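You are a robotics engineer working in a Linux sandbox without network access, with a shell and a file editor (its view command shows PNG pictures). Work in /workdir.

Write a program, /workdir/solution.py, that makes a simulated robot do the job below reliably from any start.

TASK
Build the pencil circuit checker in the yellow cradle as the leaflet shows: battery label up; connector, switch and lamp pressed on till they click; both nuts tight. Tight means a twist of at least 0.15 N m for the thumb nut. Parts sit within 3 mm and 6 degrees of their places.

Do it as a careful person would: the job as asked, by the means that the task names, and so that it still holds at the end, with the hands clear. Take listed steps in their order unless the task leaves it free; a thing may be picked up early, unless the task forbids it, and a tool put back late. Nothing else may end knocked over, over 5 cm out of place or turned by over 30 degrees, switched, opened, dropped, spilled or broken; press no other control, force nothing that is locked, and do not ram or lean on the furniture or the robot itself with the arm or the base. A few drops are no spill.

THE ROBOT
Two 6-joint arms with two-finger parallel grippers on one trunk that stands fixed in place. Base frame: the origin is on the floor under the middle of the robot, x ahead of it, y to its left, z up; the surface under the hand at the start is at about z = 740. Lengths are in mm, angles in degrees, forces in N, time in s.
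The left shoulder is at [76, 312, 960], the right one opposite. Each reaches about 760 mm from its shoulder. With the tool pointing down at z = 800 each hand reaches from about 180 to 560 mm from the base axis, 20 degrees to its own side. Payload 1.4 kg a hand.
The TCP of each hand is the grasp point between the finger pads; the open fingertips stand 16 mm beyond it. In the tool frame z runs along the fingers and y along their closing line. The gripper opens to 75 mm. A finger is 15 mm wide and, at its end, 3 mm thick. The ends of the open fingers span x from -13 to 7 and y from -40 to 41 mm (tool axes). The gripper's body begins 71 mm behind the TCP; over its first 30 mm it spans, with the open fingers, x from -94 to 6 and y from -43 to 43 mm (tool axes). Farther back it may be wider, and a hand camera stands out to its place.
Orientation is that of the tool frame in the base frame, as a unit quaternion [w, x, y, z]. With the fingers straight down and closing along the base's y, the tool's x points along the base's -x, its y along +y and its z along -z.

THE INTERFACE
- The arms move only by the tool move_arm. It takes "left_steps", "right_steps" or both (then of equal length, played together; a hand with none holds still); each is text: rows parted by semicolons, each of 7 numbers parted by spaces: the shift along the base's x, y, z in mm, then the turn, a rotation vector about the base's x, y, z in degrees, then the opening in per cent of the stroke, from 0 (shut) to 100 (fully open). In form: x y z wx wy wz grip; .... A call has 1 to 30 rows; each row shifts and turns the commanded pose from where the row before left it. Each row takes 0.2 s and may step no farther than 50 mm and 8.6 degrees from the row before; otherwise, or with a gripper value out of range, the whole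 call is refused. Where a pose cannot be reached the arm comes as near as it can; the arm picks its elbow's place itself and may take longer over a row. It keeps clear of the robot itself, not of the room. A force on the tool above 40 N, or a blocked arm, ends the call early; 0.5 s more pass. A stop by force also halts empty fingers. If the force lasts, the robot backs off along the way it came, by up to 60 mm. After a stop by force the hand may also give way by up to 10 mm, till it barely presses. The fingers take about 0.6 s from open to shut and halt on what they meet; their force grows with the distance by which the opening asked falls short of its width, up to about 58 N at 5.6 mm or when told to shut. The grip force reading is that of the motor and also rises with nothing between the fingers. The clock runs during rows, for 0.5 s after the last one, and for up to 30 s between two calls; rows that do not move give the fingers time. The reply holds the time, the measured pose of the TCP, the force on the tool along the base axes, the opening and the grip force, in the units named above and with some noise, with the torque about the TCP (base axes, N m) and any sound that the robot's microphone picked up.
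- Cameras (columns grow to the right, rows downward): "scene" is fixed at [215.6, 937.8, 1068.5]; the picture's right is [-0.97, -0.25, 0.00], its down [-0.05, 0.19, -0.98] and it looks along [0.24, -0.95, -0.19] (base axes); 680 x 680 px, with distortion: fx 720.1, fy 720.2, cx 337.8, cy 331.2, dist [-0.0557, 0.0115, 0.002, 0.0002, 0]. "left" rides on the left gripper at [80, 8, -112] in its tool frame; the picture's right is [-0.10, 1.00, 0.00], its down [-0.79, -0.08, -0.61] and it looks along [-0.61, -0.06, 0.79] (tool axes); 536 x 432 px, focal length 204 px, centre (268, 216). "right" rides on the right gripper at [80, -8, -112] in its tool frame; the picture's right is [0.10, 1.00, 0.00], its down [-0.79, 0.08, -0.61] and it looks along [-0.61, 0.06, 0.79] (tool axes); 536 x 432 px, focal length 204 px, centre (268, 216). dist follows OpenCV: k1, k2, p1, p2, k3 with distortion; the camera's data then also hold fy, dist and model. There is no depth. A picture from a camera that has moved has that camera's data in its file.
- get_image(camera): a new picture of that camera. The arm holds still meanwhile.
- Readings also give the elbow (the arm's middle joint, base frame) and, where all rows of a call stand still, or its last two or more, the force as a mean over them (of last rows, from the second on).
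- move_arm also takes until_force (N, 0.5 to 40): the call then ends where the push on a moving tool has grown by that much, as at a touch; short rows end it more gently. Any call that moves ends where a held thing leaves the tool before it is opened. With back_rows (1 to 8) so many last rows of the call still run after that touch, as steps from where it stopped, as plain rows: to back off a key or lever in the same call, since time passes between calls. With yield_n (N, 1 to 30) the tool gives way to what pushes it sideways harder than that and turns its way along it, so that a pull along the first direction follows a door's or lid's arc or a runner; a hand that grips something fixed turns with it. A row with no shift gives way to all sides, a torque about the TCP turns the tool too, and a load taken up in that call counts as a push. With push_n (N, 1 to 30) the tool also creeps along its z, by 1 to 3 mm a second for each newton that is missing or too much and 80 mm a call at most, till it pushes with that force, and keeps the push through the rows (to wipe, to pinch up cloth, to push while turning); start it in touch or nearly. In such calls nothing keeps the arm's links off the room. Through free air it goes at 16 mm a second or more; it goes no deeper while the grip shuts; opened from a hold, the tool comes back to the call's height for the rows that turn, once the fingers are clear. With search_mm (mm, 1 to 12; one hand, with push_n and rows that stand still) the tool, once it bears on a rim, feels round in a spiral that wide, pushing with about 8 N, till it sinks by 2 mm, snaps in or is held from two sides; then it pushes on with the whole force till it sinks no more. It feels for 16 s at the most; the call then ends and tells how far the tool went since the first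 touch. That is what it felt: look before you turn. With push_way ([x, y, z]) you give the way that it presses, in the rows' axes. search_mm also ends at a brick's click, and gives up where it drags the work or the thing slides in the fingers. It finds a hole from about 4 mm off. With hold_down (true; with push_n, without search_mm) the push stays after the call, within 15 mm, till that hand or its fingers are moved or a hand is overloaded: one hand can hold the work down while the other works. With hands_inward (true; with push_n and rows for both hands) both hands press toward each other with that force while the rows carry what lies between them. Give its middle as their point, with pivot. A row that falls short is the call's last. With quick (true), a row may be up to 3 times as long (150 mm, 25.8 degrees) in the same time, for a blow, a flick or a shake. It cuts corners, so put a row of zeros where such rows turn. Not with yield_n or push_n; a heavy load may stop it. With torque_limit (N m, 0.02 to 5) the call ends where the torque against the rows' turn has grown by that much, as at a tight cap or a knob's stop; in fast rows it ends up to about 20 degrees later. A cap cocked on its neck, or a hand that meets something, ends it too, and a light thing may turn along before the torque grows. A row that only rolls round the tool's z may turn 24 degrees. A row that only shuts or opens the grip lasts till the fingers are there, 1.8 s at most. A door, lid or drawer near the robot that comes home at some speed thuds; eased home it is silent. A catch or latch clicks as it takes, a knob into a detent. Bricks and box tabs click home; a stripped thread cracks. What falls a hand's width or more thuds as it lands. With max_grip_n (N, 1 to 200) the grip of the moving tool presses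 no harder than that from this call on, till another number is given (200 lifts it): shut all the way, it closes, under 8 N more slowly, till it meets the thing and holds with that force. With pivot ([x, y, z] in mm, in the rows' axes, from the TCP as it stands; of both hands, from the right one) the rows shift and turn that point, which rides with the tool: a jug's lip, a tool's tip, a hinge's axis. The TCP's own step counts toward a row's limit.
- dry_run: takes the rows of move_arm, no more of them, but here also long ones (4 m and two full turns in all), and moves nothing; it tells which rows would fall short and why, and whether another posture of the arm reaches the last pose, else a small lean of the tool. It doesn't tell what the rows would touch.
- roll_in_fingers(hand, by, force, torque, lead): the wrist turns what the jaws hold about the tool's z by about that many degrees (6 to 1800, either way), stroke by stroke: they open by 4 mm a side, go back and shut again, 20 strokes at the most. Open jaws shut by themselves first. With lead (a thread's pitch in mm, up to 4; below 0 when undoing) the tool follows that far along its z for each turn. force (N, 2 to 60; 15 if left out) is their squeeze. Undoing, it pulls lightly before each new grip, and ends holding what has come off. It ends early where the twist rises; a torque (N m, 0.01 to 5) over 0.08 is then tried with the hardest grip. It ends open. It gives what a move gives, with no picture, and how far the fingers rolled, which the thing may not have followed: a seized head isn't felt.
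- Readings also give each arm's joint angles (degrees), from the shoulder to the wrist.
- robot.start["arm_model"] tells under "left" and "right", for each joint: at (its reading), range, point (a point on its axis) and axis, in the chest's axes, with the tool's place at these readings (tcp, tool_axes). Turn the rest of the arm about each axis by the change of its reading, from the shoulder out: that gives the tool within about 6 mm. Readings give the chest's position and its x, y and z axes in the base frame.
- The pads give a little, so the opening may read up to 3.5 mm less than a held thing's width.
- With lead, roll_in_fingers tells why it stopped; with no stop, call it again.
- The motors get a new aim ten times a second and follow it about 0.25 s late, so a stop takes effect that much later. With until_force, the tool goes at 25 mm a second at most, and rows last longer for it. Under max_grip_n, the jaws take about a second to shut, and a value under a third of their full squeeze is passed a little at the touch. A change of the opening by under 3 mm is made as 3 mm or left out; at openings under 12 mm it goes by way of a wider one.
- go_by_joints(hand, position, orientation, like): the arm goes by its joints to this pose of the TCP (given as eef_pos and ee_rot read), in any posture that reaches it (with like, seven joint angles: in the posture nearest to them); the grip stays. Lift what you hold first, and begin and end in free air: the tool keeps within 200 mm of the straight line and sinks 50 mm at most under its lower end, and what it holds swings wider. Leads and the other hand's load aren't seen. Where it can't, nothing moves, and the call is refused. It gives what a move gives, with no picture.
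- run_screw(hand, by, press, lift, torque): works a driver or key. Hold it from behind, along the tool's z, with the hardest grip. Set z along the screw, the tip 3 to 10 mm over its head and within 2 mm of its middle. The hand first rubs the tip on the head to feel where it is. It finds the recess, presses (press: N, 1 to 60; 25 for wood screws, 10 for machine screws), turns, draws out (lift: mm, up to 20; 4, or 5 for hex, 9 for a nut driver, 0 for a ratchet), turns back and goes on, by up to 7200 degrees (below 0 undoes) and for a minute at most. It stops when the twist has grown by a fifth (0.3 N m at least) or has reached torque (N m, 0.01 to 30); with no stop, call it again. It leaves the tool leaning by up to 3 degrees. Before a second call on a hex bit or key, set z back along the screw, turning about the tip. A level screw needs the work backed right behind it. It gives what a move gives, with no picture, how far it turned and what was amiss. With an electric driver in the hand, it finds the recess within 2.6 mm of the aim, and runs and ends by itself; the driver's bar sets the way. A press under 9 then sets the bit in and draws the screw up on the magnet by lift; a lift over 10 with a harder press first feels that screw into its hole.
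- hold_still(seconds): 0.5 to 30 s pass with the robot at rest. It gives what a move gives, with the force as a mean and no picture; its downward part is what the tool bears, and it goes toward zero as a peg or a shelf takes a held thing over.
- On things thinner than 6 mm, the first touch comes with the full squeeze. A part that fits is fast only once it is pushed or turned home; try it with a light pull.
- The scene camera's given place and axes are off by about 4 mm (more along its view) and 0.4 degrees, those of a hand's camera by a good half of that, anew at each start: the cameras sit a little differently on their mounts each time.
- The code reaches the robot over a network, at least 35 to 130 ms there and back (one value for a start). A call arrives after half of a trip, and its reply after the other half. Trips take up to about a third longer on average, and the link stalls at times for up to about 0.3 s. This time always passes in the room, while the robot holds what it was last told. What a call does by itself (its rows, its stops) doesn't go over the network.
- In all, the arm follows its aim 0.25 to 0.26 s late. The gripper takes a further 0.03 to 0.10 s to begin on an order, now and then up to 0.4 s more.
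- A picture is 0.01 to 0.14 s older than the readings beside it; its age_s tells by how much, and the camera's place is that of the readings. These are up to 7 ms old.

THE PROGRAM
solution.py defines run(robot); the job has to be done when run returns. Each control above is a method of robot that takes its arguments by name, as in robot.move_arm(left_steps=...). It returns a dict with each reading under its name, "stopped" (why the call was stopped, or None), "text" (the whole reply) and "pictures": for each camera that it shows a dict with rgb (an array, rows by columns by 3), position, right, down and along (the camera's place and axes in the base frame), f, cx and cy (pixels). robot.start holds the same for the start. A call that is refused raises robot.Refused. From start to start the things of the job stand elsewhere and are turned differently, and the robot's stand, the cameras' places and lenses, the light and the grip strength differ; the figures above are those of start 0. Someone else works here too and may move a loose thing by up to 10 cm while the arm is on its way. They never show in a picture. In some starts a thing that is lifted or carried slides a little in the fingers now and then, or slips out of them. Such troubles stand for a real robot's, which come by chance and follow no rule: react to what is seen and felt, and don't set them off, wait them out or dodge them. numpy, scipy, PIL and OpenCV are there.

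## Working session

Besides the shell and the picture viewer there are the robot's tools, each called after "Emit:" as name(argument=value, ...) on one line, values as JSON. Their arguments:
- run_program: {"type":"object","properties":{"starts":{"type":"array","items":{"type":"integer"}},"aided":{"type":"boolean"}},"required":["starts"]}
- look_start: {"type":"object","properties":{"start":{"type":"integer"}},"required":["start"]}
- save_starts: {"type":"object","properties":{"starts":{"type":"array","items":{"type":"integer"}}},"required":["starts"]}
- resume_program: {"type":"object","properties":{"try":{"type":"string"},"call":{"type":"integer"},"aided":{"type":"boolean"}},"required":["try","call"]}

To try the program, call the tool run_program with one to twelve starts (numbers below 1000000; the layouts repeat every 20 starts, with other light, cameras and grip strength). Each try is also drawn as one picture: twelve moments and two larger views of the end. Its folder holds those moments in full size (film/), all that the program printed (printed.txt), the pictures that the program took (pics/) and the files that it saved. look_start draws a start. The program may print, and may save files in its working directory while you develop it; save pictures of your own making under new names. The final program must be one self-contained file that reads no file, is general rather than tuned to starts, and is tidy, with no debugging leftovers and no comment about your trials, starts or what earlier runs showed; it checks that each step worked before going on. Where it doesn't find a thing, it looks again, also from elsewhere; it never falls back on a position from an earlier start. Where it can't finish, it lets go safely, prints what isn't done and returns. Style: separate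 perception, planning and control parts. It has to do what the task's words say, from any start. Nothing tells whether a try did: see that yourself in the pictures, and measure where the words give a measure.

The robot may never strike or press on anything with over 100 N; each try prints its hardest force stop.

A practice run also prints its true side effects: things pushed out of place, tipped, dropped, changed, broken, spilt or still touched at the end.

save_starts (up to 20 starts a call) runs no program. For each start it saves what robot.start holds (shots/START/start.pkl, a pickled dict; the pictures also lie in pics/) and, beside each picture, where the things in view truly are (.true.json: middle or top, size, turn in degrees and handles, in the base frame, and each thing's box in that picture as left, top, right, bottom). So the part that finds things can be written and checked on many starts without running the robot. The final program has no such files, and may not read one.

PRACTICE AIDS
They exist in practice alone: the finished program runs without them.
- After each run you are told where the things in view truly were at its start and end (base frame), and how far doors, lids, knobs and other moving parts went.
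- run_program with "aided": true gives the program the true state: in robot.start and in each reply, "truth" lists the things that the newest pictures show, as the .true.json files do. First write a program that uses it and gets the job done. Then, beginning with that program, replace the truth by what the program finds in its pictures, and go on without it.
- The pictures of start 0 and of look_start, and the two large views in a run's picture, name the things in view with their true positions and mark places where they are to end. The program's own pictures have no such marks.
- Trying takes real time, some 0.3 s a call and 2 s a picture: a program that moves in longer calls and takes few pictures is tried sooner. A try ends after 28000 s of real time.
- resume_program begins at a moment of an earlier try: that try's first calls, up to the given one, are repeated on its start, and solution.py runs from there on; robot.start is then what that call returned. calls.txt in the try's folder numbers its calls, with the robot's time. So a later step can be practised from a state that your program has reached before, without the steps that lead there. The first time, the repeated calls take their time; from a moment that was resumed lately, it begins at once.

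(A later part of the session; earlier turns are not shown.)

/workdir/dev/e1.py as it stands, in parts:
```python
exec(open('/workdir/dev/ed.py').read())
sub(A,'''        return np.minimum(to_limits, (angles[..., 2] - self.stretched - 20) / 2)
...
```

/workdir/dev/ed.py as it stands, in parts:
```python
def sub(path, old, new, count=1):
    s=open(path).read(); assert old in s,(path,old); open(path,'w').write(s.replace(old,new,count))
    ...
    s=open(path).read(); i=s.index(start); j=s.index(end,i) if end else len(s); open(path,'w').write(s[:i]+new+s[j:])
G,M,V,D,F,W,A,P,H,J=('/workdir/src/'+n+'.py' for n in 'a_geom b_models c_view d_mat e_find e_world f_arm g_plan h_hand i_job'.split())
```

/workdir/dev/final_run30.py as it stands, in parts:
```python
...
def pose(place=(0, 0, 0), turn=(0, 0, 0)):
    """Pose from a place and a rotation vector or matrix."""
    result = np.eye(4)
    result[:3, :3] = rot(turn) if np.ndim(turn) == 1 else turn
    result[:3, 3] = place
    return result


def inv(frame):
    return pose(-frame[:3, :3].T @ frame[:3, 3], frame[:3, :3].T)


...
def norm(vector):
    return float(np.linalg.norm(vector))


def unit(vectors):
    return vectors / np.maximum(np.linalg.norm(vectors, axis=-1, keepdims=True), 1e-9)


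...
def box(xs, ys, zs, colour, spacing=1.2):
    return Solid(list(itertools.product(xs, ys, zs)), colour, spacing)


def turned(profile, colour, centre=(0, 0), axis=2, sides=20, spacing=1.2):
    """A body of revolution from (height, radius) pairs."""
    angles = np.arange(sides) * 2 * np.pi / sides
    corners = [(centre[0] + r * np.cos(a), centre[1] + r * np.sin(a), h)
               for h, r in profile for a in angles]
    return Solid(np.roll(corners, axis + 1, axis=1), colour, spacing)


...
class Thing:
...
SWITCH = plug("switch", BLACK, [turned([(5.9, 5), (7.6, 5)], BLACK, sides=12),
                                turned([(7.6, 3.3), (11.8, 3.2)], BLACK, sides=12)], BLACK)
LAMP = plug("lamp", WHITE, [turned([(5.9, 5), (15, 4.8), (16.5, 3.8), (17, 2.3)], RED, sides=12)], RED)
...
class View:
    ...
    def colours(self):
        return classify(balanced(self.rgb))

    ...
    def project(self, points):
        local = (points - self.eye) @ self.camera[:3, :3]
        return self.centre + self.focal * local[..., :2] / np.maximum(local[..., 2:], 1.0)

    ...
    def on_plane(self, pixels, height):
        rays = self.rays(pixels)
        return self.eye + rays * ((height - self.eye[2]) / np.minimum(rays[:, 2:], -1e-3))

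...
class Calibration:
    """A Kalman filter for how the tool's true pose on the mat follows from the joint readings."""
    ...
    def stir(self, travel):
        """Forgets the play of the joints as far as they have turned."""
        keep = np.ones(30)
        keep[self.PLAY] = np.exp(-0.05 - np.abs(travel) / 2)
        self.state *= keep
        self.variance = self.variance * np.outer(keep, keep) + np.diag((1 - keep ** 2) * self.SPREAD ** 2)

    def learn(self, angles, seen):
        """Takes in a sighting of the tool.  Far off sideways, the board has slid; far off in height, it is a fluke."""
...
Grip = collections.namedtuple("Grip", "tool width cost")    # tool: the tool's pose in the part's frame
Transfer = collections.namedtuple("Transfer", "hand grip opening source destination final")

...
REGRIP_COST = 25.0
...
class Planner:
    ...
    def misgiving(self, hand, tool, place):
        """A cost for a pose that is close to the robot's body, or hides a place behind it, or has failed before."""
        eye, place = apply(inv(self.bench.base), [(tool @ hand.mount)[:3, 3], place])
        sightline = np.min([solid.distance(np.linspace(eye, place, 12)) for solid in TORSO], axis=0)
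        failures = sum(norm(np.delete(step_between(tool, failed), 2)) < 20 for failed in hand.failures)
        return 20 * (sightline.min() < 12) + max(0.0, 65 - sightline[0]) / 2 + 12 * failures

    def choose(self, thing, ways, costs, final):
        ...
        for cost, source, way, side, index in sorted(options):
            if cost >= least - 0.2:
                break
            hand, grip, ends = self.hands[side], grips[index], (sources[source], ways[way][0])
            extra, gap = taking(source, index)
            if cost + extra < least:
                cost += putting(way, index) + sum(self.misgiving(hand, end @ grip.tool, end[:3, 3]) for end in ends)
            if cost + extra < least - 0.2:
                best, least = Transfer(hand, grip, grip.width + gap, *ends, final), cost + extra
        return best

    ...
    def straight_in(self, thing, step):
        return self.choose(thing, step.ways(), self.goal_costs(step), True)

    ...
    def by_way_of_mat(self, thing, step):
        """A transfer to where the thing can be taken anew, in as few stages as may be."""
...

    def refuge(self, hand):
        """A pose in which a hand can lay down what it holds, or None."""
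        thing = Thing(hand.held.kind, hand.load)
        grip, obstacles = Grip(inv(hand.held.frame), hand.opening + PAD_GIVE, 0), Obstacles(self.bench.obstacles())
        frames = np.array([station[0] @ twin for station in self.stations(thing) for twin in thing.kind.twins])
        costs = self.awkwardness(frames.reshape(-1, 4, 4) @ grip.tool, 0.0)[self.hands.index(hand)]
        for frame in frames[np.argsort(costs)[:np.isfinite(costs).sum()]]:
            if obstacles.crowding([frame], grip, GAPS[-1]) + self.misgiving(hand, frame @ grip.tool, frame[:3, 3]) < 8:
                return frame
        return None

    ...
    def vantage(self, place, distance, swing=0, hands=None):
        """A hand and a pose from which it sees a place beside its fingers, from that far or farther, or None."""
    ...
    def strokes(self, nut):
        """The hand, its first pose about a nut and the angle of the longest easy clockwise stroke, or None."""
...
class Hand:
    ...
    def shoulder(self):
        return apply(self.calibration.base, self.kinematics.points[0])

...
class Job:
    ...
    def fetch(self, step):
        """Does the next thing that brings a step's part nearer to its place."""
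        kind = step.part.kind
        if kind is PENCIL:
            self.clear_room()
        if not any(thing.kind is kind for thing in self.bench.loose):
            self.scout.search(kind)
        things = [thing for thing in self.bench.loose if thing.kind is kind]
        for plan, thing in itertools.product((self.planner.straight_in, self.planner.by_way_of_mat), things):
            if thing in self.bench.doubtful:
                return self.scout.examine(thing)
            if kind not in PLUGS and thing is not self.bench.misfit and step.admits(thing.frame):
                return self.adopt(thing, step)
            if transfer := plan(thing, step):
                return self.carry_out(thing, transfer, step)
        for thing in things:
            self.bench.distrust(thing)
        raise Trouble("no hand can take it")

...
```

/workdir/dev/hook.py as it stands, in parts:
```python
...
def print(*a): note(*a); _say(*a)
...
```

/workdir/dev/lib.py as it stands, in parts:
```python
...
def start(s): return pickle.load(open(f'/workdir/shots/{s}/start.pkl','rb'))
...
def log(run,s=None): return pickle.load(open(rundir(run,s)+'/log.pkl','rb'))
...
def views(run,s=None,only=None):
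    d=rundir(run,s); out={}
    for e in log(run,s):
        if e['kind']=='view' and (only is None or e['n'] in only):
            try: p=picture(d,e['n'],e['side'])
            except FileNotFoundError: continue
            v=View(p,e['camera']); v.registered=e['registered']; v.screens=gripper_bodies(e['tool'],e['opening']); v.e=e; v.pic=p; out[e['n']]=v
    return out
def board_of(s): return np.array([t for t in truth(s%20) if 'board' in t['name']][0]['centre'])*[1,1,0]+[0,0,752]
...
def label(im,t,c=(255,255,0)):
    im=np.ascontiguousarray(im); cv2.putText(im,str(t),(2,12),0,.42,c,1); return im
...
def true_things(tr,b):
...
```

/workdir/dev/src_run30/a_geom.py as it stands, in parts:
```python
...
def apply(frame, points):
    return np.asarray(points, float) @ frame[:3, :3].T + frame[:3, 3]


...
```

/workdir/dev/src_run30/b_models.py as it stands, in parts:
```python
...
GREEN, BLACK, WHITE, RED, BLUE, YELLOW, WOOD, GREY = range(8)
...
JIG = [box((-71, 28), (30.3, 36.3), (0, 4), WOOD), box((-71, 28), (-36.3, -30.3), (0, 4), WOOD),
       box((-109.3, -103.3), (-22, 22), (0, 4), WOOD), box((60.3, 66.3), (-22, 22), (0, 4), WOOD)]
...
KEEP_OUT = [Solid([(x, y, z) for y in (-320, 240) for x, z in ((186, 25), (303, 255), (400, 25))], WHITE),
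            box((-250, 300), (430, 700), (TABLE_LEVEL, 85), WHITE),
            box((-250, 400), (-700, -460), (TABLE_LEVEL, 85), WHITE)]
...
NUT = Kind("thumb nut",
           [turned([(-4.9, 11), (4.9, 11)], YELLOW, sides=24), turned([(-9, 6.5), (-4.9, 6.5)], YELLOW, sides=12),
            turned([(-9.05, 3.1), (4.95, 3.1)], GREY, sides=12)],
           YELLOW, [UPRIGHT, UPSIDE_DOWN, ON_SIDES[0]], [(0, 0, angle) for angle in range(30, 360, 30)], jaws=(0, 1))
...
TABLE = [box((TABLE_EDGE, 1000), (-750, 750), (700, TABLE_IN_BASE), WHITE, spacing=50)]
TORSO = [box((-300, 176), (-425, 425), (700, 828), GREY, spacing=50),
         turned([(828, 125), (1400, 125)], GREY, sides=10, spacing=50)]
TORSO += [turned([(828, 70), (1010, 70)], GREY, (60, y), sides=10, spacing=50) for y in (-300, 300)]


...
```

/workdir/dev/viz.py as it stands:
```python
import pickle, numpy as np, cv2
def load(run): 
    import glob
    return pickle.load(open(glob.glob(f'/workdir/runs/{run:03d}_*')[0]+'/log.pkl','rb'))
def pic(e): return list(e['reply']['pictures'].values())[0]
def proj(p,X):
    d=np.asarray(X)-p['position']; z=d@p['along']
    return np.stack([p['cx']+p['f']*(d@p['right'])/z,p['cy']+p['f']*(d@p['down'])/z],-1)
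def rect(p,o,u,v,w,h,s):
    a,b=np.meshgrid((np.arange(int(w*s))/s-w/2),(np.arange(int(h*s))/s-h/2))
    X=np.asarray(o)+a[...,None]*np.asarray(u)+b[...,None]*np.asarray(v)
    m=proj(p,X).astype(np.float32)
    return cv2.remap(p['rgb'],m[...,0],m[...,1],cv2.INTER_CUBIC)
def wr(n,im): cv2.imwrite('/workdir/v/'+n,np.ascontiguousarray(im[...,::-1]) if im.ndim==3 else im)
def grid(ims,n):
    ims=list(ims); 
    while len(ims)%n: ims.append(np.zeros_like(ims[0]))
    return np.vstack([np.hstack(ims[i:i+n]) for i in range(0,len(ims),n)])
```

```bash
cd /workdir && grep "plan switch" runs/027_start293/trace.txt runs/031_start352/trace.txt | cut -c1-420; grep "plan lamp" runs/031_start352/trace.txt | cut -c1-420;  sed -n '834p' runs/031_start353/trace.txt; cat dev/hook.py; grep -l "Planner(" dev/*.py; cat src/f_arm.py
```

```text
runs/027_start293/trace.txt:  plan switch True 14.2 ('right', 'open 29/16', array([ 2.05,  0.  , 15.57]), 'pick z,x', array([-0.13, -0.  , -0.99]), array([-0.99, -0.01,  0.13]), 'put', array([-88.22,  15.67,  20.3 ]), array([0., 0., 1.]), array([-0.  , -0.13, -0.99]), array([-0.01, -0.99,  0.13]))
runs/031_start352/trace.txt:  plan switch True 13.9 ('right', 'open 29/16', array([-1.85,  0.  , 14.08]), 'pick z,x', array([ 0.09, -0.1 , -0.99]), array([-0.66,  0.74, -0.13]), 'put', array([-87.87,  15.78,  20.3 ]), array([0., 0., 1.]), array([ 0.  ,  0.13, -0.99]), array([-0.01, -0.99, -0.13]))
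  plan lamp True 26.8 ('right', 'open 29/16', array([-5.43,  0.  , 13.12]), 'pick z,x', array([ 0.33,  0.19, -0.92]), array([-0.8 , -0.47, -0.38]), 'put', array([-87.75, -14.44,  20.3 ]), array([0., 0., 1.]), array([ 0.  ,  0.38, -0.92]), array([-0.01, -0.92, -0.38]))
  plan switch True 30.0 ('right', 'open 29/16', array([-0. ,  0. , 14.2]), 'pick z,x', array([ 0.,  0., -1.]), array([-1.  , -0.04, -0.  ]), 'put', array([-88.1 ,  15.56,  20.3 ]), array([0., 0., 1.]), array([ 0.,  0., -1.]), array([-0.01, -1.  , -0.  ]))


# ---------------- dev hooks
import pickle as _pk, time as _time, traceback as _tb
np.set_printoptions(suppress=True,linewidth=200,precision=2)
_say=print; _trace=open('trace.txt','w')
def note(*a): _say(*a,file=_trace,flush=True)
def print(*a): note(*a); _say(*a)
LOG=[]; _STD=('eef_pos','ee_rot','ft_force','ft_torque','gripper_width','grip_force','joint angles','elbow','mean force')
class _Robot:
    def __init__(s,r): s.r=r; s.start=r.start; s.Refused=r.Refused; s.n=0; s.t0=_time.time(); s.truth=r.start.get('truth')
    def __getattr__(s,name):
        def call(**kw):
            rep=getattr(s.r,name)(**kw); s.n+=1
            if 'truth' in rep: s.truth=rep['truth']
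            if name=='get_image' and (rep.get('heard') or 'snap' in rep['text']): note('  #%d PICTURE heard'%s.n,rep.get('heard'))
            if name!='get_image':
                if rep['t']>globals().get('TMAX',2100): raise RuntimeError('dev time guard')
                side='left' if 'left_steps' in kw or kw.get('hand')=='left' else 'right'
                rows=np.array([[float(x) for x in r.split()] for r in kw[side+'_steps'].split(';')]) if name=='move_arm' else np.zeros((1,7))
                extra={k:v for k,v in rep.items() if not k.endswith(_STD) and k not in ('text','t','pictures','truth','chest position','chest axes') and 'joints allow' not in k and v is not None}
                note('  #%d t=%.0f/%.0f'%(s.n,rep['t'],_time.time()-s.t0),side[0],name if name!='move_arm' else len(rows),rows[:,:6].sum(0).round(1),'g%.0f'%(rows[-1,6]*.75),{k:v for k,v in kw.items() if 'steps' not in k} or '','F',rep.get(side+'_mean force',rep[side+'_ft_force']),'T',rep[side+'_ft_torque'],'w',rep[side+'_gripper_width'],rep[side+'_grip_force'],extra or '')
                LOG.append(dict(kind='move',n=s.n,side=side,kw=kw,reply={k:v for k,v in rep.items() if k!='pictures'}))
            return rep
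        return call
_look=Hand.look
def _logged_look(self):
    before=self.tool; v=_look(self)
    LOG.append(dict(kind='view',n=self.robot.n,side=self.side,camera=v.camera,registered=v.registered,tool=self.tool,opening=self.opening,truth=self.robot.truth,angles=self.angles,held=self.held and (self.held.kind.name,self.held.frame)))
    e=step_between(before,self.tool)
    note('  #%d look'%self.robot.n,self.tool[:3,3].round(1),'off',e.round(1),'' if v.registered else 'NOT REGISTERED')
    return v
Hand.look=_logged_look
_run=run
def run(robot):
    try: _run(_Robot(robot))
    finally: _pk.dump(LOG,open('log.pkl','wb'))
dev/final_run30.py
# ======================================================================================
# Planning: the arm's kinematics, calibrated as it goes
# ======================================================================================


class Kinematics:
    """The arm as its motors tell it, in the base frame."""

    LEAST_BEND = 20.0

    def __init__(self, start, side):
        model = {key: np.array(value, float) for key, value in start["arm_model"][side].items()}
        moving = np.linalg.norm(model["axis"], axis=1) > 0.5
        self.limits = model["range"][moving]
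        self.points, self.axes = model["point"][moving] + start["chest position"], unit(model["axis"][moving])
        self.home = pose(model["tcp"] + start["chest position"], model["tool_axes"].T)
        self.home, self.points, self.axes = self.chain(-model["at"][moving])
        self.axes, self.home[:3, :3] = self.axes.round(), self.home[:3, :3].round()
        self.points[:, 1] = self.points[0, 1]
        self.points[4:] = self.points[5, 0], self.points[0, 1], self.points[4, 2]
        self.wrist = apply(inv(self.home), self.points[5])
        upper, fore = np.diff(self.points[1:4], axis=0)
        self.stretched = np.degrees(np.arctan2(upper[0], upper[2]) - np.arctan2(fore[0], fore[2]))

    def chain(self, angles):
        """The tool's pose, with a point on each joint's axis and the axes."""
        frame, points, axes = np.eye(4), [], []
        for point, axis, angle in zip(self.points, self.axes, angles):
            points.append(apply(frame, point))
            axes.append(frame[:3, :3] @ axis)
            turn = rot(axis * angle)
            frame = frame @ pose(point - turn @ point, turn)
        return frame @ self.home, np.array(points), np.array(axes)

    def solve(self, tool):
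        """The joint angles for one tool pose or an array of them."""
        wrist = tool[..., :3, :3] @ self.wrist + tool[..., :3, 3] - self.points[0]
        heading = np.arctan2(wrist[..., 1], wrist[..., 0])
        x, y, up = np.moveaxis(tool[..., :3, :3] @ self.home[:3, :3].T, (-2, -1), (0, 1))
        ahead, across = np.cos(heading) * x + np.sin(heading) * y, np.cos(heading) * y - np.sin(heading) * x
        sense = self.axes[4, 0]
        pitch, roll = np.arctan2(sense * ahead[1], sense * up[1]), np.arctan2(sense * across[0], -sense * across[2])
        foot, upper, fore, short = (complex(link[2], link[0]) for link in np.diff(self.points[:5], axis=0))
        span = wrist[..., 2] + 1j * np.hypot(wrist[..., 0], wrist[..., 1]) - foot - short * np.exp(1j * pitch)
        bend = np.arccos(np.clip((abs(span) ** 2 - abs(upper) ** 2 - abs(fore) ** 2) / (2 * abs(upper * fore)), -1, 1))
        elbow = bend + np.radians(self.stretched)
        shoulder = np.angle(span / (upper + fore * np.exp(1j * elbow)))
        return wrap(np.degrees(np.stack([heading * self.axes[0, 2], shoulder, elbow, pitch - shoulder - elbow,
                                         np.arccos(np.clip(across[1], -1, 1)), roll], axis=-1)))

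    def spare(self, angles):
        """The degrees left before a joint's limit or the arm's full stretch."""
        to_limits = np.minimum(angles - self.limits[:, 0], self.limits[:, 1] - angles).min(-1)
        return np.minimum(to_limits, (angles[..., 2] - self.stretched - self.LEAST_BEND) / 2)

    def unstretched(self, angles):
        """The angles with the wrist drawn in if need be, as the arm sags after it has been nearly straight."""
        return angles + max(0.0, self.stretched + self.LEAST_BEND - angles[2]) * np.array([0, -0.5, 1, -0.5, 0, 0])


class Calibration:
    """A Kalman filter for how the tool's true pose on the mat follows from the joint readings."""

    BASE, TOOL, OFFSET, SAG, PLAY = (slice(6 * i, 6 * i + 6) for i in range(5))
    SPREAD = np.r_[40, 40, 6, 1, 1, 1.5, 1, 1, 1, 0.5, 0.5, 0.5, [2.5] * 6, [0.8] * 6, [0.18] * 6]
    BOARD_SLIDE = np.array([10, 10, 0, 0, 0, 1.5])

    def __init__(self, kinematics, base):
        self.kinematics, self.origin = kinematics, base
        self.state, self.variance = np.zeros(30), np.diag(self.SPREAD ** 2)

    @property
    def base(self):
        return self.origin @ pose(*np.split(self.state[self.BASE], 2))

    @property
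    def stand(self):
        """The base frame without its tilt and height, which partly make up for other errors."""
        x, y, _ = apply(self.base, (0, 0, TABLE_IN_BASE))
        return pose((x, y, TABLE_LEVEL - TABLE_IN_BASE), (0, 0, yaw_of(self.base)))

    @property
    def tip(self):
        return pose(*np.split(self.state[self.TOOL], 2))

    def _load(self, angles):
        """The moment of the arm's weight about each joint, on a scale of about one."""
        _, points, axes = self.kinematics.chain(angles)
        masses = np.triu(np.tile([0, 0, 1.0, 0.6, 0, 1.0], (6, 1)), 1)
        levers = masses @ points - masses.sum(1)[:, None] * points
        return (levers[:, 0] * axes[:, 1] - levers[:, 1] * axes[:, 0]) / 500

    def _errors(self, angles):
        return self.state[self.OFFSET] + self.state[self.PLAY] + self.state[self.SAG] * self._load(angles)

    def true_pose(self, angles):
        return self.base @ self.kinematics.chain(angles + self._errors(angles))[0] @ self.tip

    def solve(self, tool):
        """The joint readings at which the tool truly has that pose."""
        angles = self.kinematics.solve(inv(self.base) @ tool @ inv(self.tip))
        return angles - self._errors(angles - self._errors(angles))

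    def spare(self, tools):
        angles = self.kinematics.solve(inv(self.base) @ tools @ inv(self.tip))
        return np.minimum(self.kinematics.spare(angles), self.kinematics.spare(angles - self.state[self.OFFSET]))

    def stir(self, travel):
        """Forgets the play of the joints as far as they have turned."""
        keep = np.ones(30)
        keep[self.PLAY] = np.exp(-0.05 - np.abs(travel) / 2)
        self.state *= keep
        self.variance = self.variance * np.outer(keep, keep) + np.diag((1 - keep ** 2) * self.SPREAD ** 2)

    def learn(self, angles, seen):
        """Takes in a sighting of the tool.  Far off sideways, the board has slid; far off in height, it is a fluke."""
        base, tool = self.base, self.true_pose(angles)
        _, points, axes = self.kinematics.chain(angles + self._errors(angles))

        def turning(about, through):
            return np.c_[np.radians(np.cross(about, tool[:3, 3] - through)), about].T

        def freed(frame):
            return np.c_[np.r_[frame[:3, :3], np.zeros((3, 3))], turning(frame[:3, :3].T, frame[:3, 3])]

        joints = turning(axes @ base[:3, :3].T, apply(base, points))
        slopes = np.c_[freed(base), freed(tool), joints, joints * self._load(angles), joints]
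        noise, miss = np.diag(np.repeat([0.15, 0.08], 3) ** 2), step_between(tool, seen)
        spread = np.sqrt(np.diag(slopes @ self.variance @ slopes.T))
        if abs(miss[2]) > 6 + 3 * spread[2]:
            return
        if norm(miss[:2]) > 5 + 3 * norm(spread[:2]):
            self.variance[self.BASE, self.BASE] += np.diag(self.BOARD_SLIDE ** 2)
        gain = self.variance @ slopes.T @ np.linalg.inv(slopes @ self.variance @ slopes.T + noise)
        self.state += gain @ miss
        kept = np.eye(30) - gain @ slopes
        self.variance = kept @ self.variance @ kept.T + gain @ noise @ gain.T
```

```bash
cd /workdir && python3 - <<'E'
exec(open('/workdir/dev/ed.py').read())
sub(P,'"hand grip opening source destination final")','"hand grip opening source destination final cost")')
sub(P,"np.linspace(eye, place, 12)","np.linspace(eye, place, 30)")
sub(P,"return 20 * (sightline.min() < 12) + max(0.0, 65 - sightline[0]) / 2 + 12 * failures",
      "return 6 * max(0.0, 12.5 - sightline.min()) + max(0.0, 65 - sightline[0]) / 2 + 12 * failures")
sub(P,"""                best, least = Transfer(hand, grip, grip.width + gap, *ends, final), cost + extra
""","""                least = cost + extra
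                best = Transfer(hand, grip, grip.width + gap, *ends, final, least)
""")
sub(P,"""    def refuge(self, hand):
""","""    def easiest_way_in(self, thing, step):
        \"\"\"The straight transfer, if there is one; one by way of the mat instead where that is easier.\"\"\"
        straight = self.straight_in(thing, step)
        detour = straight and straight.cost > 2 * REGRIP_COST and self.by_way_of_mat(thing, step)
        return detour if detour and detour.cost < straight.cost else straight

    def refuge(self, hand):
""")
sub(J,"(self.planner.straight_in, self.planner.by_way_of_mat)","(self.planner.easiest_way_in, self.planner.by_way_of_mat)")
E
cat src/e_world.py; cat dev/t21.py | head -30; ls shots
```

```text
class Bench:
    """What is known to be where.

    doubtful: loose things that want a closer look.
    examined, mirages: things that such a look did and did not bear out.
    misfit: a part that lies in its place but has to be put there anew.
    """

    def __init__(self):
        self.base = pose()
        self.cradle = Thing(CRADLE, pose())
        self.loose, self.fitted, self.rests = [], [], []
        self.doubtful, self.examined, self.mirages = set(), set(), []
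        self.last_seen, self.misfit = {}, None

    def things(self, without=None):
        return [thing.body for thing in self.loose + self.fitted + self.rests if thing is not without]

    def scenery(self, without=None):
        """What a camera may see."""
        return [self.cradle.body, (JIG + BOARD, pose()), (TABLE + TORSO, self.base)] + self.things(without)

    def obstacles(self, without=None):
        """What stands above the mat."""
        return [self.cradle.body, (JIG + KEEP_OUT, pose()), (TORSO, self.base)] + self.things(without)

    def missing(self):
        """The kinds of which a part has not been found."""
        known = [thing.kind for thing in self.loose + self.fitted]
        return [kind for kind, count in KIT.items() if known.count(kind) < count]

    def forget(self, thing):
        (self.loose if thing in self.loose else self.fitted).remove(thing)
        self.last_seen[thing.kind] = thing.place

    def reject(self, part):
        self.forget(part)
        self.misfit = Thing(part.kind, part.frame)
        self.loose.append(self.misfit)

    def distrust(self, thing):
        """Asks for a closer look at a thing or, if it has had one, takes it for a mirage."""
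        if thing in self.examined:
            self.forget(thing)
            self.mirages.append(thing)
        else:
            self.doubtful.add(thing)

    def vanished(self, things, views):
        """Those of the things that should show in the views but do not."""
        weights = [(thing, *weigh(thing, views, self.scenery(thing))) for thing in things]
        note('   weights', *['%s %.2f/%.0f' % (thing.kind.name[:3], gain / (due + 1), due) for thing, gain, due in weights])  #D
        return [thing for thing, gain, due in weights if due > 250 and gain < 0.1 * due]

    def belies(self, view, thing):
        """Whether a view casts doubt on how a loose thing lies, or plainly corrects it."""
        bodies = self.scenery(thing)
        fit = rated(thing, [view], bodies)
        best = righted(polished(fit, [view], bodies), [view], bodies)
        one, other = fit.thing, best.thing
        if thing.kind.angle_between(one.frame, other.frame) < 16 and norm(one.place - other.place) < 2.5:
            return False
        if thing.kind is PENCIL or (thing in self.examined and best.score > 1.5 * fit.score):
            thing.frame = other.frame
        elif thing not in self.examined:
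            self.doubtful.add(thing)
        return thing in self.doubtful or thing.frame is other.frame

    def suspect(self, thing):
        """Whether a thing may be the dark beyond the table's edge, or shows where one was wrongly seen before."""
        off_board = np.any(np.abs(thing.place[:2]) > MAT_HALF - 6)
        if thing.kind.telltale == BLACK and off_board and apply(inv(self.base), thing.place)[0] < TABLE_EDGE + 5:
            return True
        near = max(15, thing.kind.radius / 2)
        return any(other.kind is thing.kind and norm(other.place - thing.place) < near for other in self.mirages)

    def hang_up(self, plug, views):
        """Measures a plug anew if it stands in a rest, where its pins do not reach the mat."""
        rests = [rest for rest in self.rests if rest.kind is PLUG_REST and norm((rest.place - plug.place)[:2]) < 9]
        if rests and plug.frame[2, 2] > 0.99:
            underside = apply(plug.frame, plug.kind.solids[0].corners)[:, 2].min()
            plug.frame = raised(plug.frame, PLUG_REST_LEVEL - underside)
            plug.frame = refine(plug, best_views(plug, views, 3), self.scenery(plug))[0].frame
            note('   hung up', plug.place)  #D

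    def discover(self, views, least_merit, leaning=False, hints=()):
        """Drops the loose parts that the views show to be gone, and adds the missing ones that they show."""
        for thing in self.vanished(self.loose, views):
            self.forget(thing)
        rests = [] if self.rests else [PENCIL_REST, PLUG_REST]
        found = find_things(views, self.missing() + rests, self.scenery(), leaning, hints)
        for merit, thing in sorted(found, key=lambda entry: self.suspect(entry[1])):
            thing.kind in rests or note('   found', thing.kind.name, '%.2f' % merit, thing.place, thing.frame[2, :3], '%.0f' % yaw_of(thing.frame))  #D
            if merit < (SURE_MERIT if self.suspect(thing) else least_merit):
                continue
            if thing.kind in rests and support_level(thing.place) == 0:
                self.rests.append(thing)
            if thing.kind in self.missing():
                self.loose.append(thing)
                if thing.kind in PLUGS:
                    self.hang_up(thing, views)
                if merit < SURE_MERIT:
                    self.doubtful.add(thing)

exec(open('/workdir/dev/lib.py').read())
import re
Ks={s:Kinematics(start(7),s) for s in('left','right')}
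print(Ks['right'].stretched,Ks['right'].limits.T, Ks['right'].wrist)
for d in sorted(glob.glob('/workdir/runs/0'+sys.argv[1]+'*')):
    try: L=pickle.load(open(d+'/log.pkl','rb'))
    except Exception: continue
    offs={}
    for l in open(d+'/trace.txt'):
        m=re.search(r'#(\d+) look.*off \[(.*)\]',l)
        if m: offs[int(m.group(1))]=np.array([float(x) for x in m.group(2).split()])
    last=None
    for e in L:
        if e['kind']!='move': continue
        r=e['reply']; s=e['side']
        if last is not None and s+'_steps' in e['kw']:
            rows=np.array([[float(x) for x in q.split()] for q in e['kw'][s+'_steps'].split(';')])
            if len(rows)>10:
                p=pose(last[s+'_eef_pos'],Rotation.from_quat(np.roll(last[s+'_ee_rot'],-1)).as_matrix()); ps=[p]
                for q in rows: ps.append(moved(ps[-1],q[:6]))
                el=Ks[s].solve(np.array(ps))[:,2]
                if el.min()<36:
                    nx=min([k for k in offs if k>e['n']],default=None)
                    print(d[-12:],e['n'],s[0],len(rows),'elbow %.0f %.0f %.0f  fastest %.1f'%(el[0],el.min(),el[-1],np.abs(np.diff(el)).max()),nx,offs.get(nx))
        last=r
0
1
10
11
12
13
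14
15
16
17
18
19
2
3
4
5
6
7
8
9
```

```bash
cd /workdir && export OMP_NUM_THREADS=1 && cat > dev/state.py <<'E'
exec(open('/workdir/dev/lib.py').read())
def note(*a): pass
def job_at(run,s,upto,nfit):
    class R: pass
    r=R(); r.start=start(s%20); job=Job(r); L=[e for e in log(run,s) if e['kind']=='view' and e['n']<=upto and e['registered']]
    b=board_of(s)
    for h in job.hands:
        h.calibration=Calibration(h.kinematics,pose(-b))
        E=[e for e in L if e['side']==h.side]
        for e in E:
            if e['tool'][2,3]>45:
                h.calibration.stir(e['angles']-h.angles); h.angles=e['angles']; h.calibration.learn(e['angles'],e['tool'])
        h.mount=inv(E[-1]['tool'])@E[-1]['camera']; job.bench.base=h.calibration.stand
    for st in job.steps[:nfit]:
        st.part.frame=st.goal; job.bench.fitted.append(st.part); st.fast=True
    return job
def show(job,t):
    if not t: return None
    tool=t.source@t.grip.tool
    return (t.final,'%.1f'%t.cost,t.hand.side,tool[:3,2],tool[:3,0],'mis %.1f'%job.planner.misgiving(t.hand,tool,t.source[:3,3]),t.destination[:3,3])
E
cat > /tmp/a.py <<'E'
exec(open('/workdir/dev/state.py').read())
job=job_at(31,353,489,8)
print(inv(job.bench.base)[:3,3])
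T=Thing(SWITCH,pose((-109,-224,14),(0,0,2))); job.bench.loose=[T,Thing(LAMP,pose((-89,-320,14),(0,0,57)))]
for f in (job.planner.straight_in,job.planner.by_way_of_mat,job.planner.easiest_way_in):
    t0=time.time(); print(show(job,f(T,job.steps[8])),time.time()-t0)
job=job_at(31,352,560,9)
T=Thing(LAMP,pose((146,-243,14),(0,0,-150))); job.bench.loose=[T]
print(show(job,job.planner.easiest_way_in(T,job.steps[9])))
E
python3 /tmp/a.py
```

```text
[329.13  52.96 752.  ]
(True, '16.0', 'right', array([-0.13, -0.  , -0.99]), array([-0.99, -0.03,  0.13]), 'mis 1.9', array([-88. ,  15. ,  20.3])) 0.14274883270263672
None 0.7371478080749512
(True, '16.0', 'right', array([-0.13, -0.  , -0.99]), array([-0.99, -0.03,  0.13]), 'mis 1.9', array([-88. ,  15. ,  20.3])) 0.08929133415222168
(True, '26.5', 'right', array([ 0.33,  0.19, -0.92]), array([-0.8 , -0.46, -0.38]), 'mis 0.0', array([-88. , -15. ,  20.3]))
```

```bash
cd /workdir && export OMP_NUM_THREADS=1 && cat > /tmp/a.py <<'E'
exec(open('/workdir/dev/lib.py').read())
for run,s in ((31,353),(27,293),(31,352),(28,309),(28,310),(29,332)):
    b=board_of(s)
    L=[e for e in log(run,s) if e['kind']=='view' and e['registered'] and (e['camera'][0,3]+b[0])<175 and abs(e['camera'][1,3]+b[1])<260 and e['tool'][0,0]<-0.7]
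    V=views(run,s,[e['n'] for e in L][:40]); A=[];B=[]
    for n,v in V.items():
        col=268; g=v.colours[:,col-3:col+4]
        rgb=v.rgb[:,col-4:col+5].mean(1); sat=(rgb[:,1]-rgb[:,0])/(rgb.sum(1)+30)
        idx=np.flatnonzero(sat>0.06)
        if not len(idx) or idx[0]<5: continue
        p=v.on_plane(np.array([[col,idx[0]]],float),0)[0]
        if p[0]<-140: continue
        d=unit((p-v.eye)[[0,2]]); nrm=np.array([-d[1],d[0]]); A.append(nrm); B.append(nrm@(v.eye+b)[[0,2]])
    if len(A)>2:
        A,B=np.array(A),np.array(B); w=np.ones(len(A))
        for _ in range(10):
            x=np.linalg.lstsq(A*w[:,None],B*w,rcond=None)[0]; w=1/(1+(A@x-B)**2)
        print(run,s,len(A),x,np.round(np.percentile(A@x-B,[10,50,90]),1),np.round(np.percentile(B-A@[176,828],[10,50,90]),1))
E
python3 /tmp/a.py
```

```text
31 353 25 [163.26 857.88] [-6.7 -0.1  0.2] [-2.2  8.9 11.5]
```

```bash
cd /workdir && export OMP_NUM_THREADS=1 && cat > /tmp/a.py <<'E'
exec(open('/workdir/dev/lib.py').read())
for run,s in ((31,353),(31,352)):
    b=board_of(s)
    L=[e for e in log(run,s) if e['kind']=='view' and e['registered'] and (e['camera'][0,3]+b[0])<200 and abs(e['camera'][1,3]+b[1])<300]
    V=views(run,s,[e['n'] for e in L][:60]); A=[];B=[]; print(len(L),len(V)); ims=[]; seen=[]
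    for n,v in V.items():
        if any(norm(v.eye-o)<18 for o in seen): continue
        seen.append(v.eye)
        im=np.uint8(v.rgb).copy()
        for (x,z),c in (((176,828),(255,0,255)),((163.3,857.9),(255,255,0))):
            for p in v.project(np.array([(x,y,z) for y in range(-425,426,10)],float)-b): cv2.circle(im,(int(p[0]),int(p[1])),2,c,-1)
        ims.append(label(cv2.resize(im[::-1,::-1],None,fx=.65,fy=.65),f'{n} {(v.eye+b).round()}'))
    if s==353: out=ims[:6]
wr('a.png',grid(out+ims[:3],3))
E
python3 /tmp/a.py
```

```text
123 60
9 9
```

View /workdir/v/a.png

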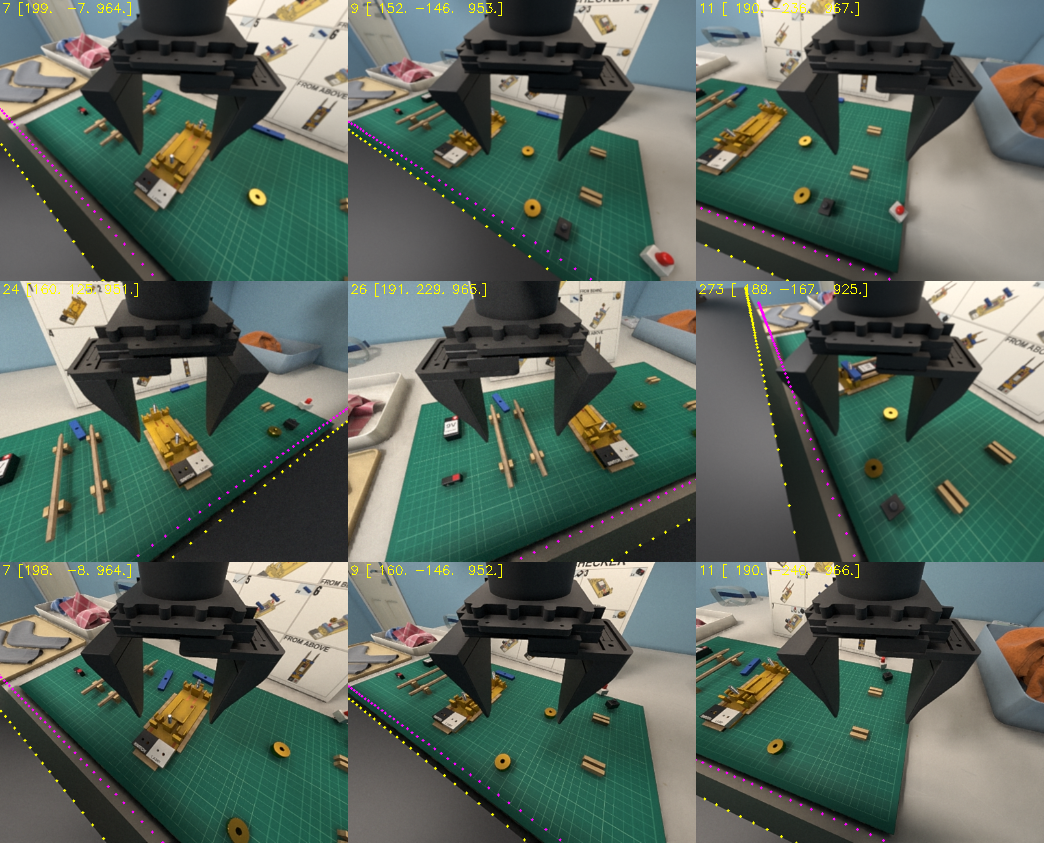

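```bash
cd /workdir && export OMP_NUM_THREADS=1 && python3 - <<'E'
exec(open('/workdir/dev/ed.py').read())
sub(M,"""TORSO = [box((-300, 176), (-425, 425), (700, 828), GREY, spacing=50),
         turned([(828, 125), (1400, 125)], GREY, sides=10, spacing=50)]
TORSO += [turned([(828, 70), (1010, 70)], GREY, (60, y), sides=10, spacing=50) for y in (-300, 300)]
""","""TORSO = [box((-300, 164), (-425, 425), (700, 858), GREY, spacing=50),
         turned([(858, 125), (1400, 125)], GREY, sides=10, spacing=50)]
TORSO += [turned([(858, 70), (1010, 70)], GREY, (60, y), sides=10, spacing=50) for y in (-300, 300)]
TORSO_BERTH = [box((-300, 175), (-425, 425), (700, 867), GREY, spacing=50)]     # where the robot lets no hand go
""")
sub(W,"(JIG + KEEP_OUT, pose()), (TORSO, self.base)]","(JIG + KEEP_OUT, pose()), (TORSO + TORSO_BERTH, self.base)]")
sub(P,"max(0.0, 65 - sightline[0]) / 2","max(0.0, 45 - sightline[0]) / 2")
E
sed -n 158,192p src/b_models.py; grep "plan clamp" runs/028_start309/trace.txt | cut -c1-330
cat > dev/t30.py <<'E'
import sys
old=sys.argv[1]=='old'
src=open('/workdir/dev/state.py').read()
lib=open('/workdir/dev/lib.py').read()
if old: lib=lib.replace('/workdir/src/','/workdir/dev/src_run30/')
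exec(lib); exec(src.split('\n',1)[1])
for run,s in ((28,309),(28,310),(31,352),(31,353),(31,356),(31,357),(31,359),(29,328)):
    job=job_at(run,s,9999,0); P=job.planner; b=board_of(s)
    e=[e for e in log(run,s) if e['kind']=='view'][:16]
    th={}
    for x in e:
        for t in (x['truth']['things'] if isinstance(x['truth'],dict) else x['truth']): th[(t['name'],tuple(np.round(np.array(t['centre'])/8)))]=t
    for k,f in true_things(th.values(),b):
        if all(norm(o.place-f[:3,3])>5 for o in job.bench.loose): job.bench.loose.append(Thing(k,f))
    out=[]
    for st in job.steps:
        for T in [t for t in job.bench.loose if t.kind is st.part.kind][:1]:
            t=P.straight_in(T,st) or P.by_way_of_mat(T,st)
            tool=t and t.source@t.grip.tool
            out.append('%s %s'%(st.name[-7:],t and '%s %s %s %s'%(t.final,t.hand.side[0],tool[:2,2].round(1)+0,tool[:2,0].round(1)+0)))
            out.append('  vant %s'%[(lambda v: v and v[0].side[0]+str(int(v[1][2,3]/10)))(P.vantage(T.place,170,sw)) for sw in (35,0,-35)])
            job.bench.loose.remove(T)
        st.part.frame=st.goal; job.bench.fitted.append(st.part)
        if st.part.kind is NUT:
            k=P.strokes(st.part); out.append('  strokes %s'%(k and (k[0].side,k[2],k[1][:2,2].round(1)+0),))
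    out.append('sweep %s'%[(lambda v: v and int(v[1][2,3]/10))(P.vantage(np.array((x,np.sign(h.shoulder[1])*y,0.)),225,0,[h])) for h in job.hands for x,y in ((-70, 30), (-70, 160), (-70, 280))])
    for o in out: print(s,o)
E
python3 dev/t30.py old > /tmp/old.txt & python3 dev/t30.py new > /tmp/new.txt; wait; wc -l /tmp/old.txt; diff /tmp/old.txt /tmp/new.txt | grep "^[<>]"
```

```text
                   (-30.0, 7.7, -41.5, 13.3), (-58.0, 8.4, -75.0, 23.6), (-72.0, 8.4, -94.0, 28.0)]
FINGER_RELIEF = (0.3, 0.3, 0.45, 1.25, 1.25, 1.25)
PALM = [box((-96, 12), (-66, 66), (-105, -66), BLACK), box((-82, -6), (-38, 38), (-270, -105), BLACK)]
CAMERA_BODY = [Solid(apply(pose((80, 0, -112), (0, -37.7, 0)), list(itertools.product((-22, 22), (-30, 30), (-26, 2)))),
                     BLACK)]

# The table and the robot's platform, trunk and shoulders, in the robot's base frame.
TABLE_EDGE = 208.0
TABLE = [box((TABLE_EDGE, 1000), (-750, 750), (700, TABLE_IN_BASE), WHITE, spacing=50)]
TORSO = [box((-300, 164), (-425, 425), (700, 858), GREY, spacing=50),
         turned([(858, 125), (1400, 125)], GREY, sides=10, spacing=50)]
TORSO += [turned([(858, 70), (1010, 70)], GREY, (60, y), sides=10, spacing=50) for y in (-300, 300)]
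TORSO_BERTH = [box((-300, 175), (-425, 425), (700, 867), GREY, spacing=50)]     # where the robot lets no hand go


def finger_solids(side):
    rings = [[(x, side * y, z) for x, y in ((front, gap), (front, thick), (back, gap), (back, min(thick, 5.0)))]
             for (z, front, back, thick), gap in zip(FINGER_SECTIONS, FINGER_RELIEF)]
    return [Solid(lower + upper, BLACK) for lower, upper in zip(rings, rings[1:])]


FINGERS = {side: finger_solids(side) for side in (1, -1)}


def gripper_bodies(tool, opening):
    return [(FINGERS[side], tool @ pose((0, side * opening / 2, 0))) for side in FINGERS] + [(PALM, tool)]


def corners_of(bodies):
    return np.vstack([apply(frame, solid.corners) for solids, frame in bodies for solid in solids])


GRIPPER_CORNERS = corners_of(gripper_bodies(pose(), 30) + [(CAMERA_BODY, pose())])


  plan clamp bar False 55.2 ('right', 'open 27/14', array([-20.68,   0.  ,  13.72]), 'pick z,x', array([ 0.25,  0.06, -0.97]), array([-0.94, -0.22, -0.26]), 'put', array([-110. ,  -90. ,    4.5]), array([0., 0., 1.]), array([-0.07,  0.25, -0.97]), array([ 0.25, -0.93, -0.26]))
  plan clamp bar True inf None
  plan clamp bar True 14.2 ('right', 'open 27/14', array([-25. ,   0. ,  14.2]), 'pick z,x', array([-0.,  0., -1.]), array([ 0.28, -0.96, -0.  ]), 'put', array([49.69,  0.08, 27.  ]), array([0., 0., 1.]), array([ 0.,  0., -1.]), array([-0., -1., -0.]))
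  plan clamp bar True inf None
  plan clamp bar False 139.1 ('left', 'open 75/62', array([ 0.  , 13.72,  3.68]), 'pick z,x', array([-0.26, -0.  , -0.97]), array([-0.97, -0.01,  0.26]), 'put', array([-110.,  -90.,    7.]), array([0., 1., 0.]), array([-0.22, -0.13, -0.97]), array([-0.84, -0.48,  0.26]))
  plan clamp bar True inf None
  plan clamp bar False 68.3 ('left', 'open 75/62', array([ 0.  , 11.27,  8.64]), 'pick z,x', array([-0.53, -0.3 , -0.79]), array([ 0.69,  0.4 , -0.61]), 'put', array([-30.  , -90.  ,   6.79]), array([0.  , 0.38, 0.92]), array([ 0.48,  0.13, -0.87]), array([0.84, 0.22, 0.5 ]))
  plan clamp bar True 9.6 ('right', 'open 75/62', array([ 0. ,  0. , 12.7]), 'pick z,x', array([ 0.,  0., -1.]), array([-0.97, -0.23, -0.  ]), 'put', array([-44.38,   0.35,  27.  ]), array([0., 0., 1.]), array([ 0.,  0., -1.]), array([-1., -0., -0.]))
182 /tmp/old.txt
< 309 nnector True l [0. 0.] [-1.  0.]
> 309 nnector True l [0.1 0. ] [-1.  0.]
< 310 amp bar True l [0. 0.] [0.9 0.4]
> 310 amp bar True l [0. 0.] [-0.9 -0.4]
< 352 nnector True l [0. 0.] [-1.  0.]
> 352 nnector True l [-0.1  0. ] [-1.  0.]
< 352   strokes ('left', np.int64(235), array([0., 0.]))
> 352   strokes ('left', np.int64(170), array([0., 0.]))
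< 352 switch True r [ 0.1 -0.1] [-0.7  0.7]
> 352 switch None
< 352 lamp True r [0.3 0.2] [-0.8 -0.5]
> 352 lamp None
< 352 sweep [10, 10, 9, 9, 10, 9]
> 352 sweep [10, 10, 9, 9, 10, 10]
< 353   strokes ('left', np.int64(235), array([0., 0.]))
< 353 umb nut True r [-0.1  0. ] [-1.  0.]
> 353   strokes ('left', np.int64(185), array([0., 0.]))
> 353 umb nut True l [-0.2 -0.1] [-0.9 -0.5]
< 353 switch True r [0. 0.] [ 0. -1.]
> 353 switch None
> 353   vant ['r6', 'r6', 'r6']
> 353 lamp True r [0. 0.] [-0.8  0.5]
< 353 lamp True r [0. 0.] [-0.5 -0.8]
< 353   vant ['r7', 'r6', 'r7']
< 356 nnector True l [0.4 0. ] [-0.9  0. ]
> 356 nnector False r [0.3 0. ] [1. 0.]
< 356 umb nut True r [0. 0.] [ 0.4 -0.9]
> 356 umb nut True r [-0.1 -0.1] [-0.6 -0.8]
< 357 umb nut True r [-0.1  0.1] [-0.6  0.8]
< 357   vant ['r7', 'r7', 'r6']
> 357 umb nut True r [-0.2  0.1] [-0.9  0.3]
> 357   vant ['r7', 'r7', 'r7']
< 359 nnector True l [0.1 0. ] [-1.  0.]
> 359 nnector True l [0.3 0. ] [-1.  0.]
< 359 lamp True r [0. 0.] [-1.  -0.2]
> 359 lamp True r [-0.1  0. ] [-1.  -0.2]
< 328   vant ['r6', 'r7', 'r6']
> 328   vant ['r7', 'r7', 'r7']
```

```bash
cd /workdir && export OMP_NUM_THREADS=1 && python3 - <<'E'
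exec(open('/workdir/dev/ed.py').read())
sub(M,"""TORSO_BERTH = [box((-300, 175), (-425, 425), (700, 867), GREY, spacing=50)]     # where the robot lets no hand go
""","")
sub(M,"box((-300, 164)","box((-300, 160)")
sub(W,"TORSO + TORSO_BERTH","TORSO")
sub(P,"6 * max(0.0, 12.5 - sightline.min())","6 * max(0.0, 10 - sightline.min())")
E
cat > /tmp/a.py <<'E'
exec(open('/workdir/dev/state.py').read())
for d in sorted(glob.glob('/workdir/runs/031_*')+glob.glob('/workdir/runs/029_*')):
    run,s=int(d.split('/')[-1][:3]),int(d[-3:])
    job=job_at(run,s,9999,0); b=board_of(s)
    print(s,*[(apply(inv(h.calibration.stand),np.array([164,0,858.])-b)-(164,0,858)).round(1) for h in job.hands])
E
python3 /tmp/a.py & python3 dev/t30.py new > /tmp/new.txt; wait; diff /tmp/old.txt /tmp/new.txt | grep "^[<>]"; grep -n "def distance" -A4 src/a_geom.py
```

```text
303 [-10.  -4.   0.] [12.9  0.1  0. ]
320 [-10.4   0.5   0. ] [-5.5 -0.4  0. ]
321 [ 4.8 -1.   0. ] [-10.4  -5.8   0. ]
323 [-9.3 -4.5  0. ] [13.3  0.2  0. ]
326 [-4.8 -3.1  0. ] [7.3 8.5 0. ]
327 [8.3 3.3 0. ] [26.3 -3.1  0. ]
328 [-8.5  1.4  0. ] [ 4.2 -5.3  0. ]
331 [12.2  1.8  0. ] [-4.3 -2.6  0. ]
332 [-4.5 -1.8  0. ] [-17.4   3.5   0. ]
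334 [15.6  0.5  0. ] [-17.3   3.3   0. ]
337 [-14.2  -5.9   0. ] [-23.4  -0.9   0. ]
339 [-0.4 -4.2  0. ] [ 1.9 -0.8  0. ]
352 [-4.6 -1.5  0. ] [-17.3   3.3   0. ]
353 [-7.2 -2.4  0. ] [ 4.6 -1.9  0. ]
354 [15.9 -0.   0. ] [-16.6   3.2   0. ]
355 [-2.  -2.3  0. ] [ 6.2 -1.5  0. ]
356 [-2.4 -1.6  0. ] [-1.1 -5.4  0. ]
357 [-14.3  -6.2   0. ] [-23.6  -0.6   0. ]
358 [-0.6  3.6  0. ] [15.2 -5.9  0. ]
359 [-0.7 -4.   0. ] [ 1.6 -1.   0. ]
360 [-10.6   0.9   0. ] [-6.  -0.4  0. ]
363 [-9.1 -4.3  0. ] [13.  0.  0.]
366 [-5.1 -3.3  0. ] [7.1 8.1 0. ]
380 [-10.6   0.2   0. ] [-5.8 -0.9  0. ]
< 309 nnector True l [0. 0.] [-1.  0.]
> 309 nnector True l [0.1 0. ] [-1.  0.]
< 310 amp bar True l [0. 0.] [0.9 0.4]
> 310 amp bar True l [0. 0.] [-0.9 -0.4]
< 310 switch True l [ 0.  -0.1] [-0.1  1. ]
> 310 switch True l [-0.1  0. ] [1.  0.1]
< 310 lamp True r [0. 0.] [-0.7  0.7]
> 310 lamp True r [0.1 0.1] [-0.7 -0.7]
< 352 umb nut True r [-0.4  0.1] [-0.9  0.1]
< 352   vant ['r6', 'r7', 'r7']
> 352 umb nut True r [-0.2 -0.1] [-0.9 -0.4]
> 352   vant ['r7', 'r7', 'r7']
< 352 switch True r [ 0.1 -0.1] [-0.7  0.7]
> 352 switch None
< 352 lamp True r [0.3 0.2] [-0.8 -0.5]
> 352 lamp None
< 352 sweep [10, 10, 9, 9, 10, 9]
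> 352 sweep [10, 10, 9, 9, 10, 10]
< 353 umb nut True r [-0.1  0. ] [-1.  0.]
> 353 umb nut True r [-0.1 -0.2] [-0.5 -0.8]
< 353 switch True r [0. 0.] [ 0. -1.]
< 353   vant ['r6', 'r6', 'r7']
> 353 switch True r [-0.1  0. ] [-1.  0.]
> 353   vant ['r6', 'r7', 'r7']
< 356 umb nut True r [0. 0.] [ 0.4 -0.9]
> 356 umb nut True r [0. 0.] [-0.2 -1. ]
< 357 umb nut True r [-0.1  0.1] [-0.6  0.8]
> 357 umb nut True r [-0.2  0.1] [-0.9  0.3]
< 359 nnector True l [0.1 0. ] [-1.  0.]
> 359 nnector True l [0.3 0. ] [-1.  0.]
< 359 lamp True r [0. 0.] [-1.  -0.2]
> 359 lamp True r [-0.1  0. ] [-1.  -0.2]
< 328 umb nut True r [0. 0.] [-0.2 -1. ]
< 328   vant ['r6', 'r7', 'r6']
> 328 umb nut True r [0. 0.] [-0.7 -0.7]
> 328   vant ['r7', 'r7', 'r7']
126:    def distance(self, points):
127-        """A lower bound on each point's distance from the solid; negative inside."""
128-        return (self.planes[:, :3] @ points.T + self.planes[:, 3:]).max(0)
129-
130-
```

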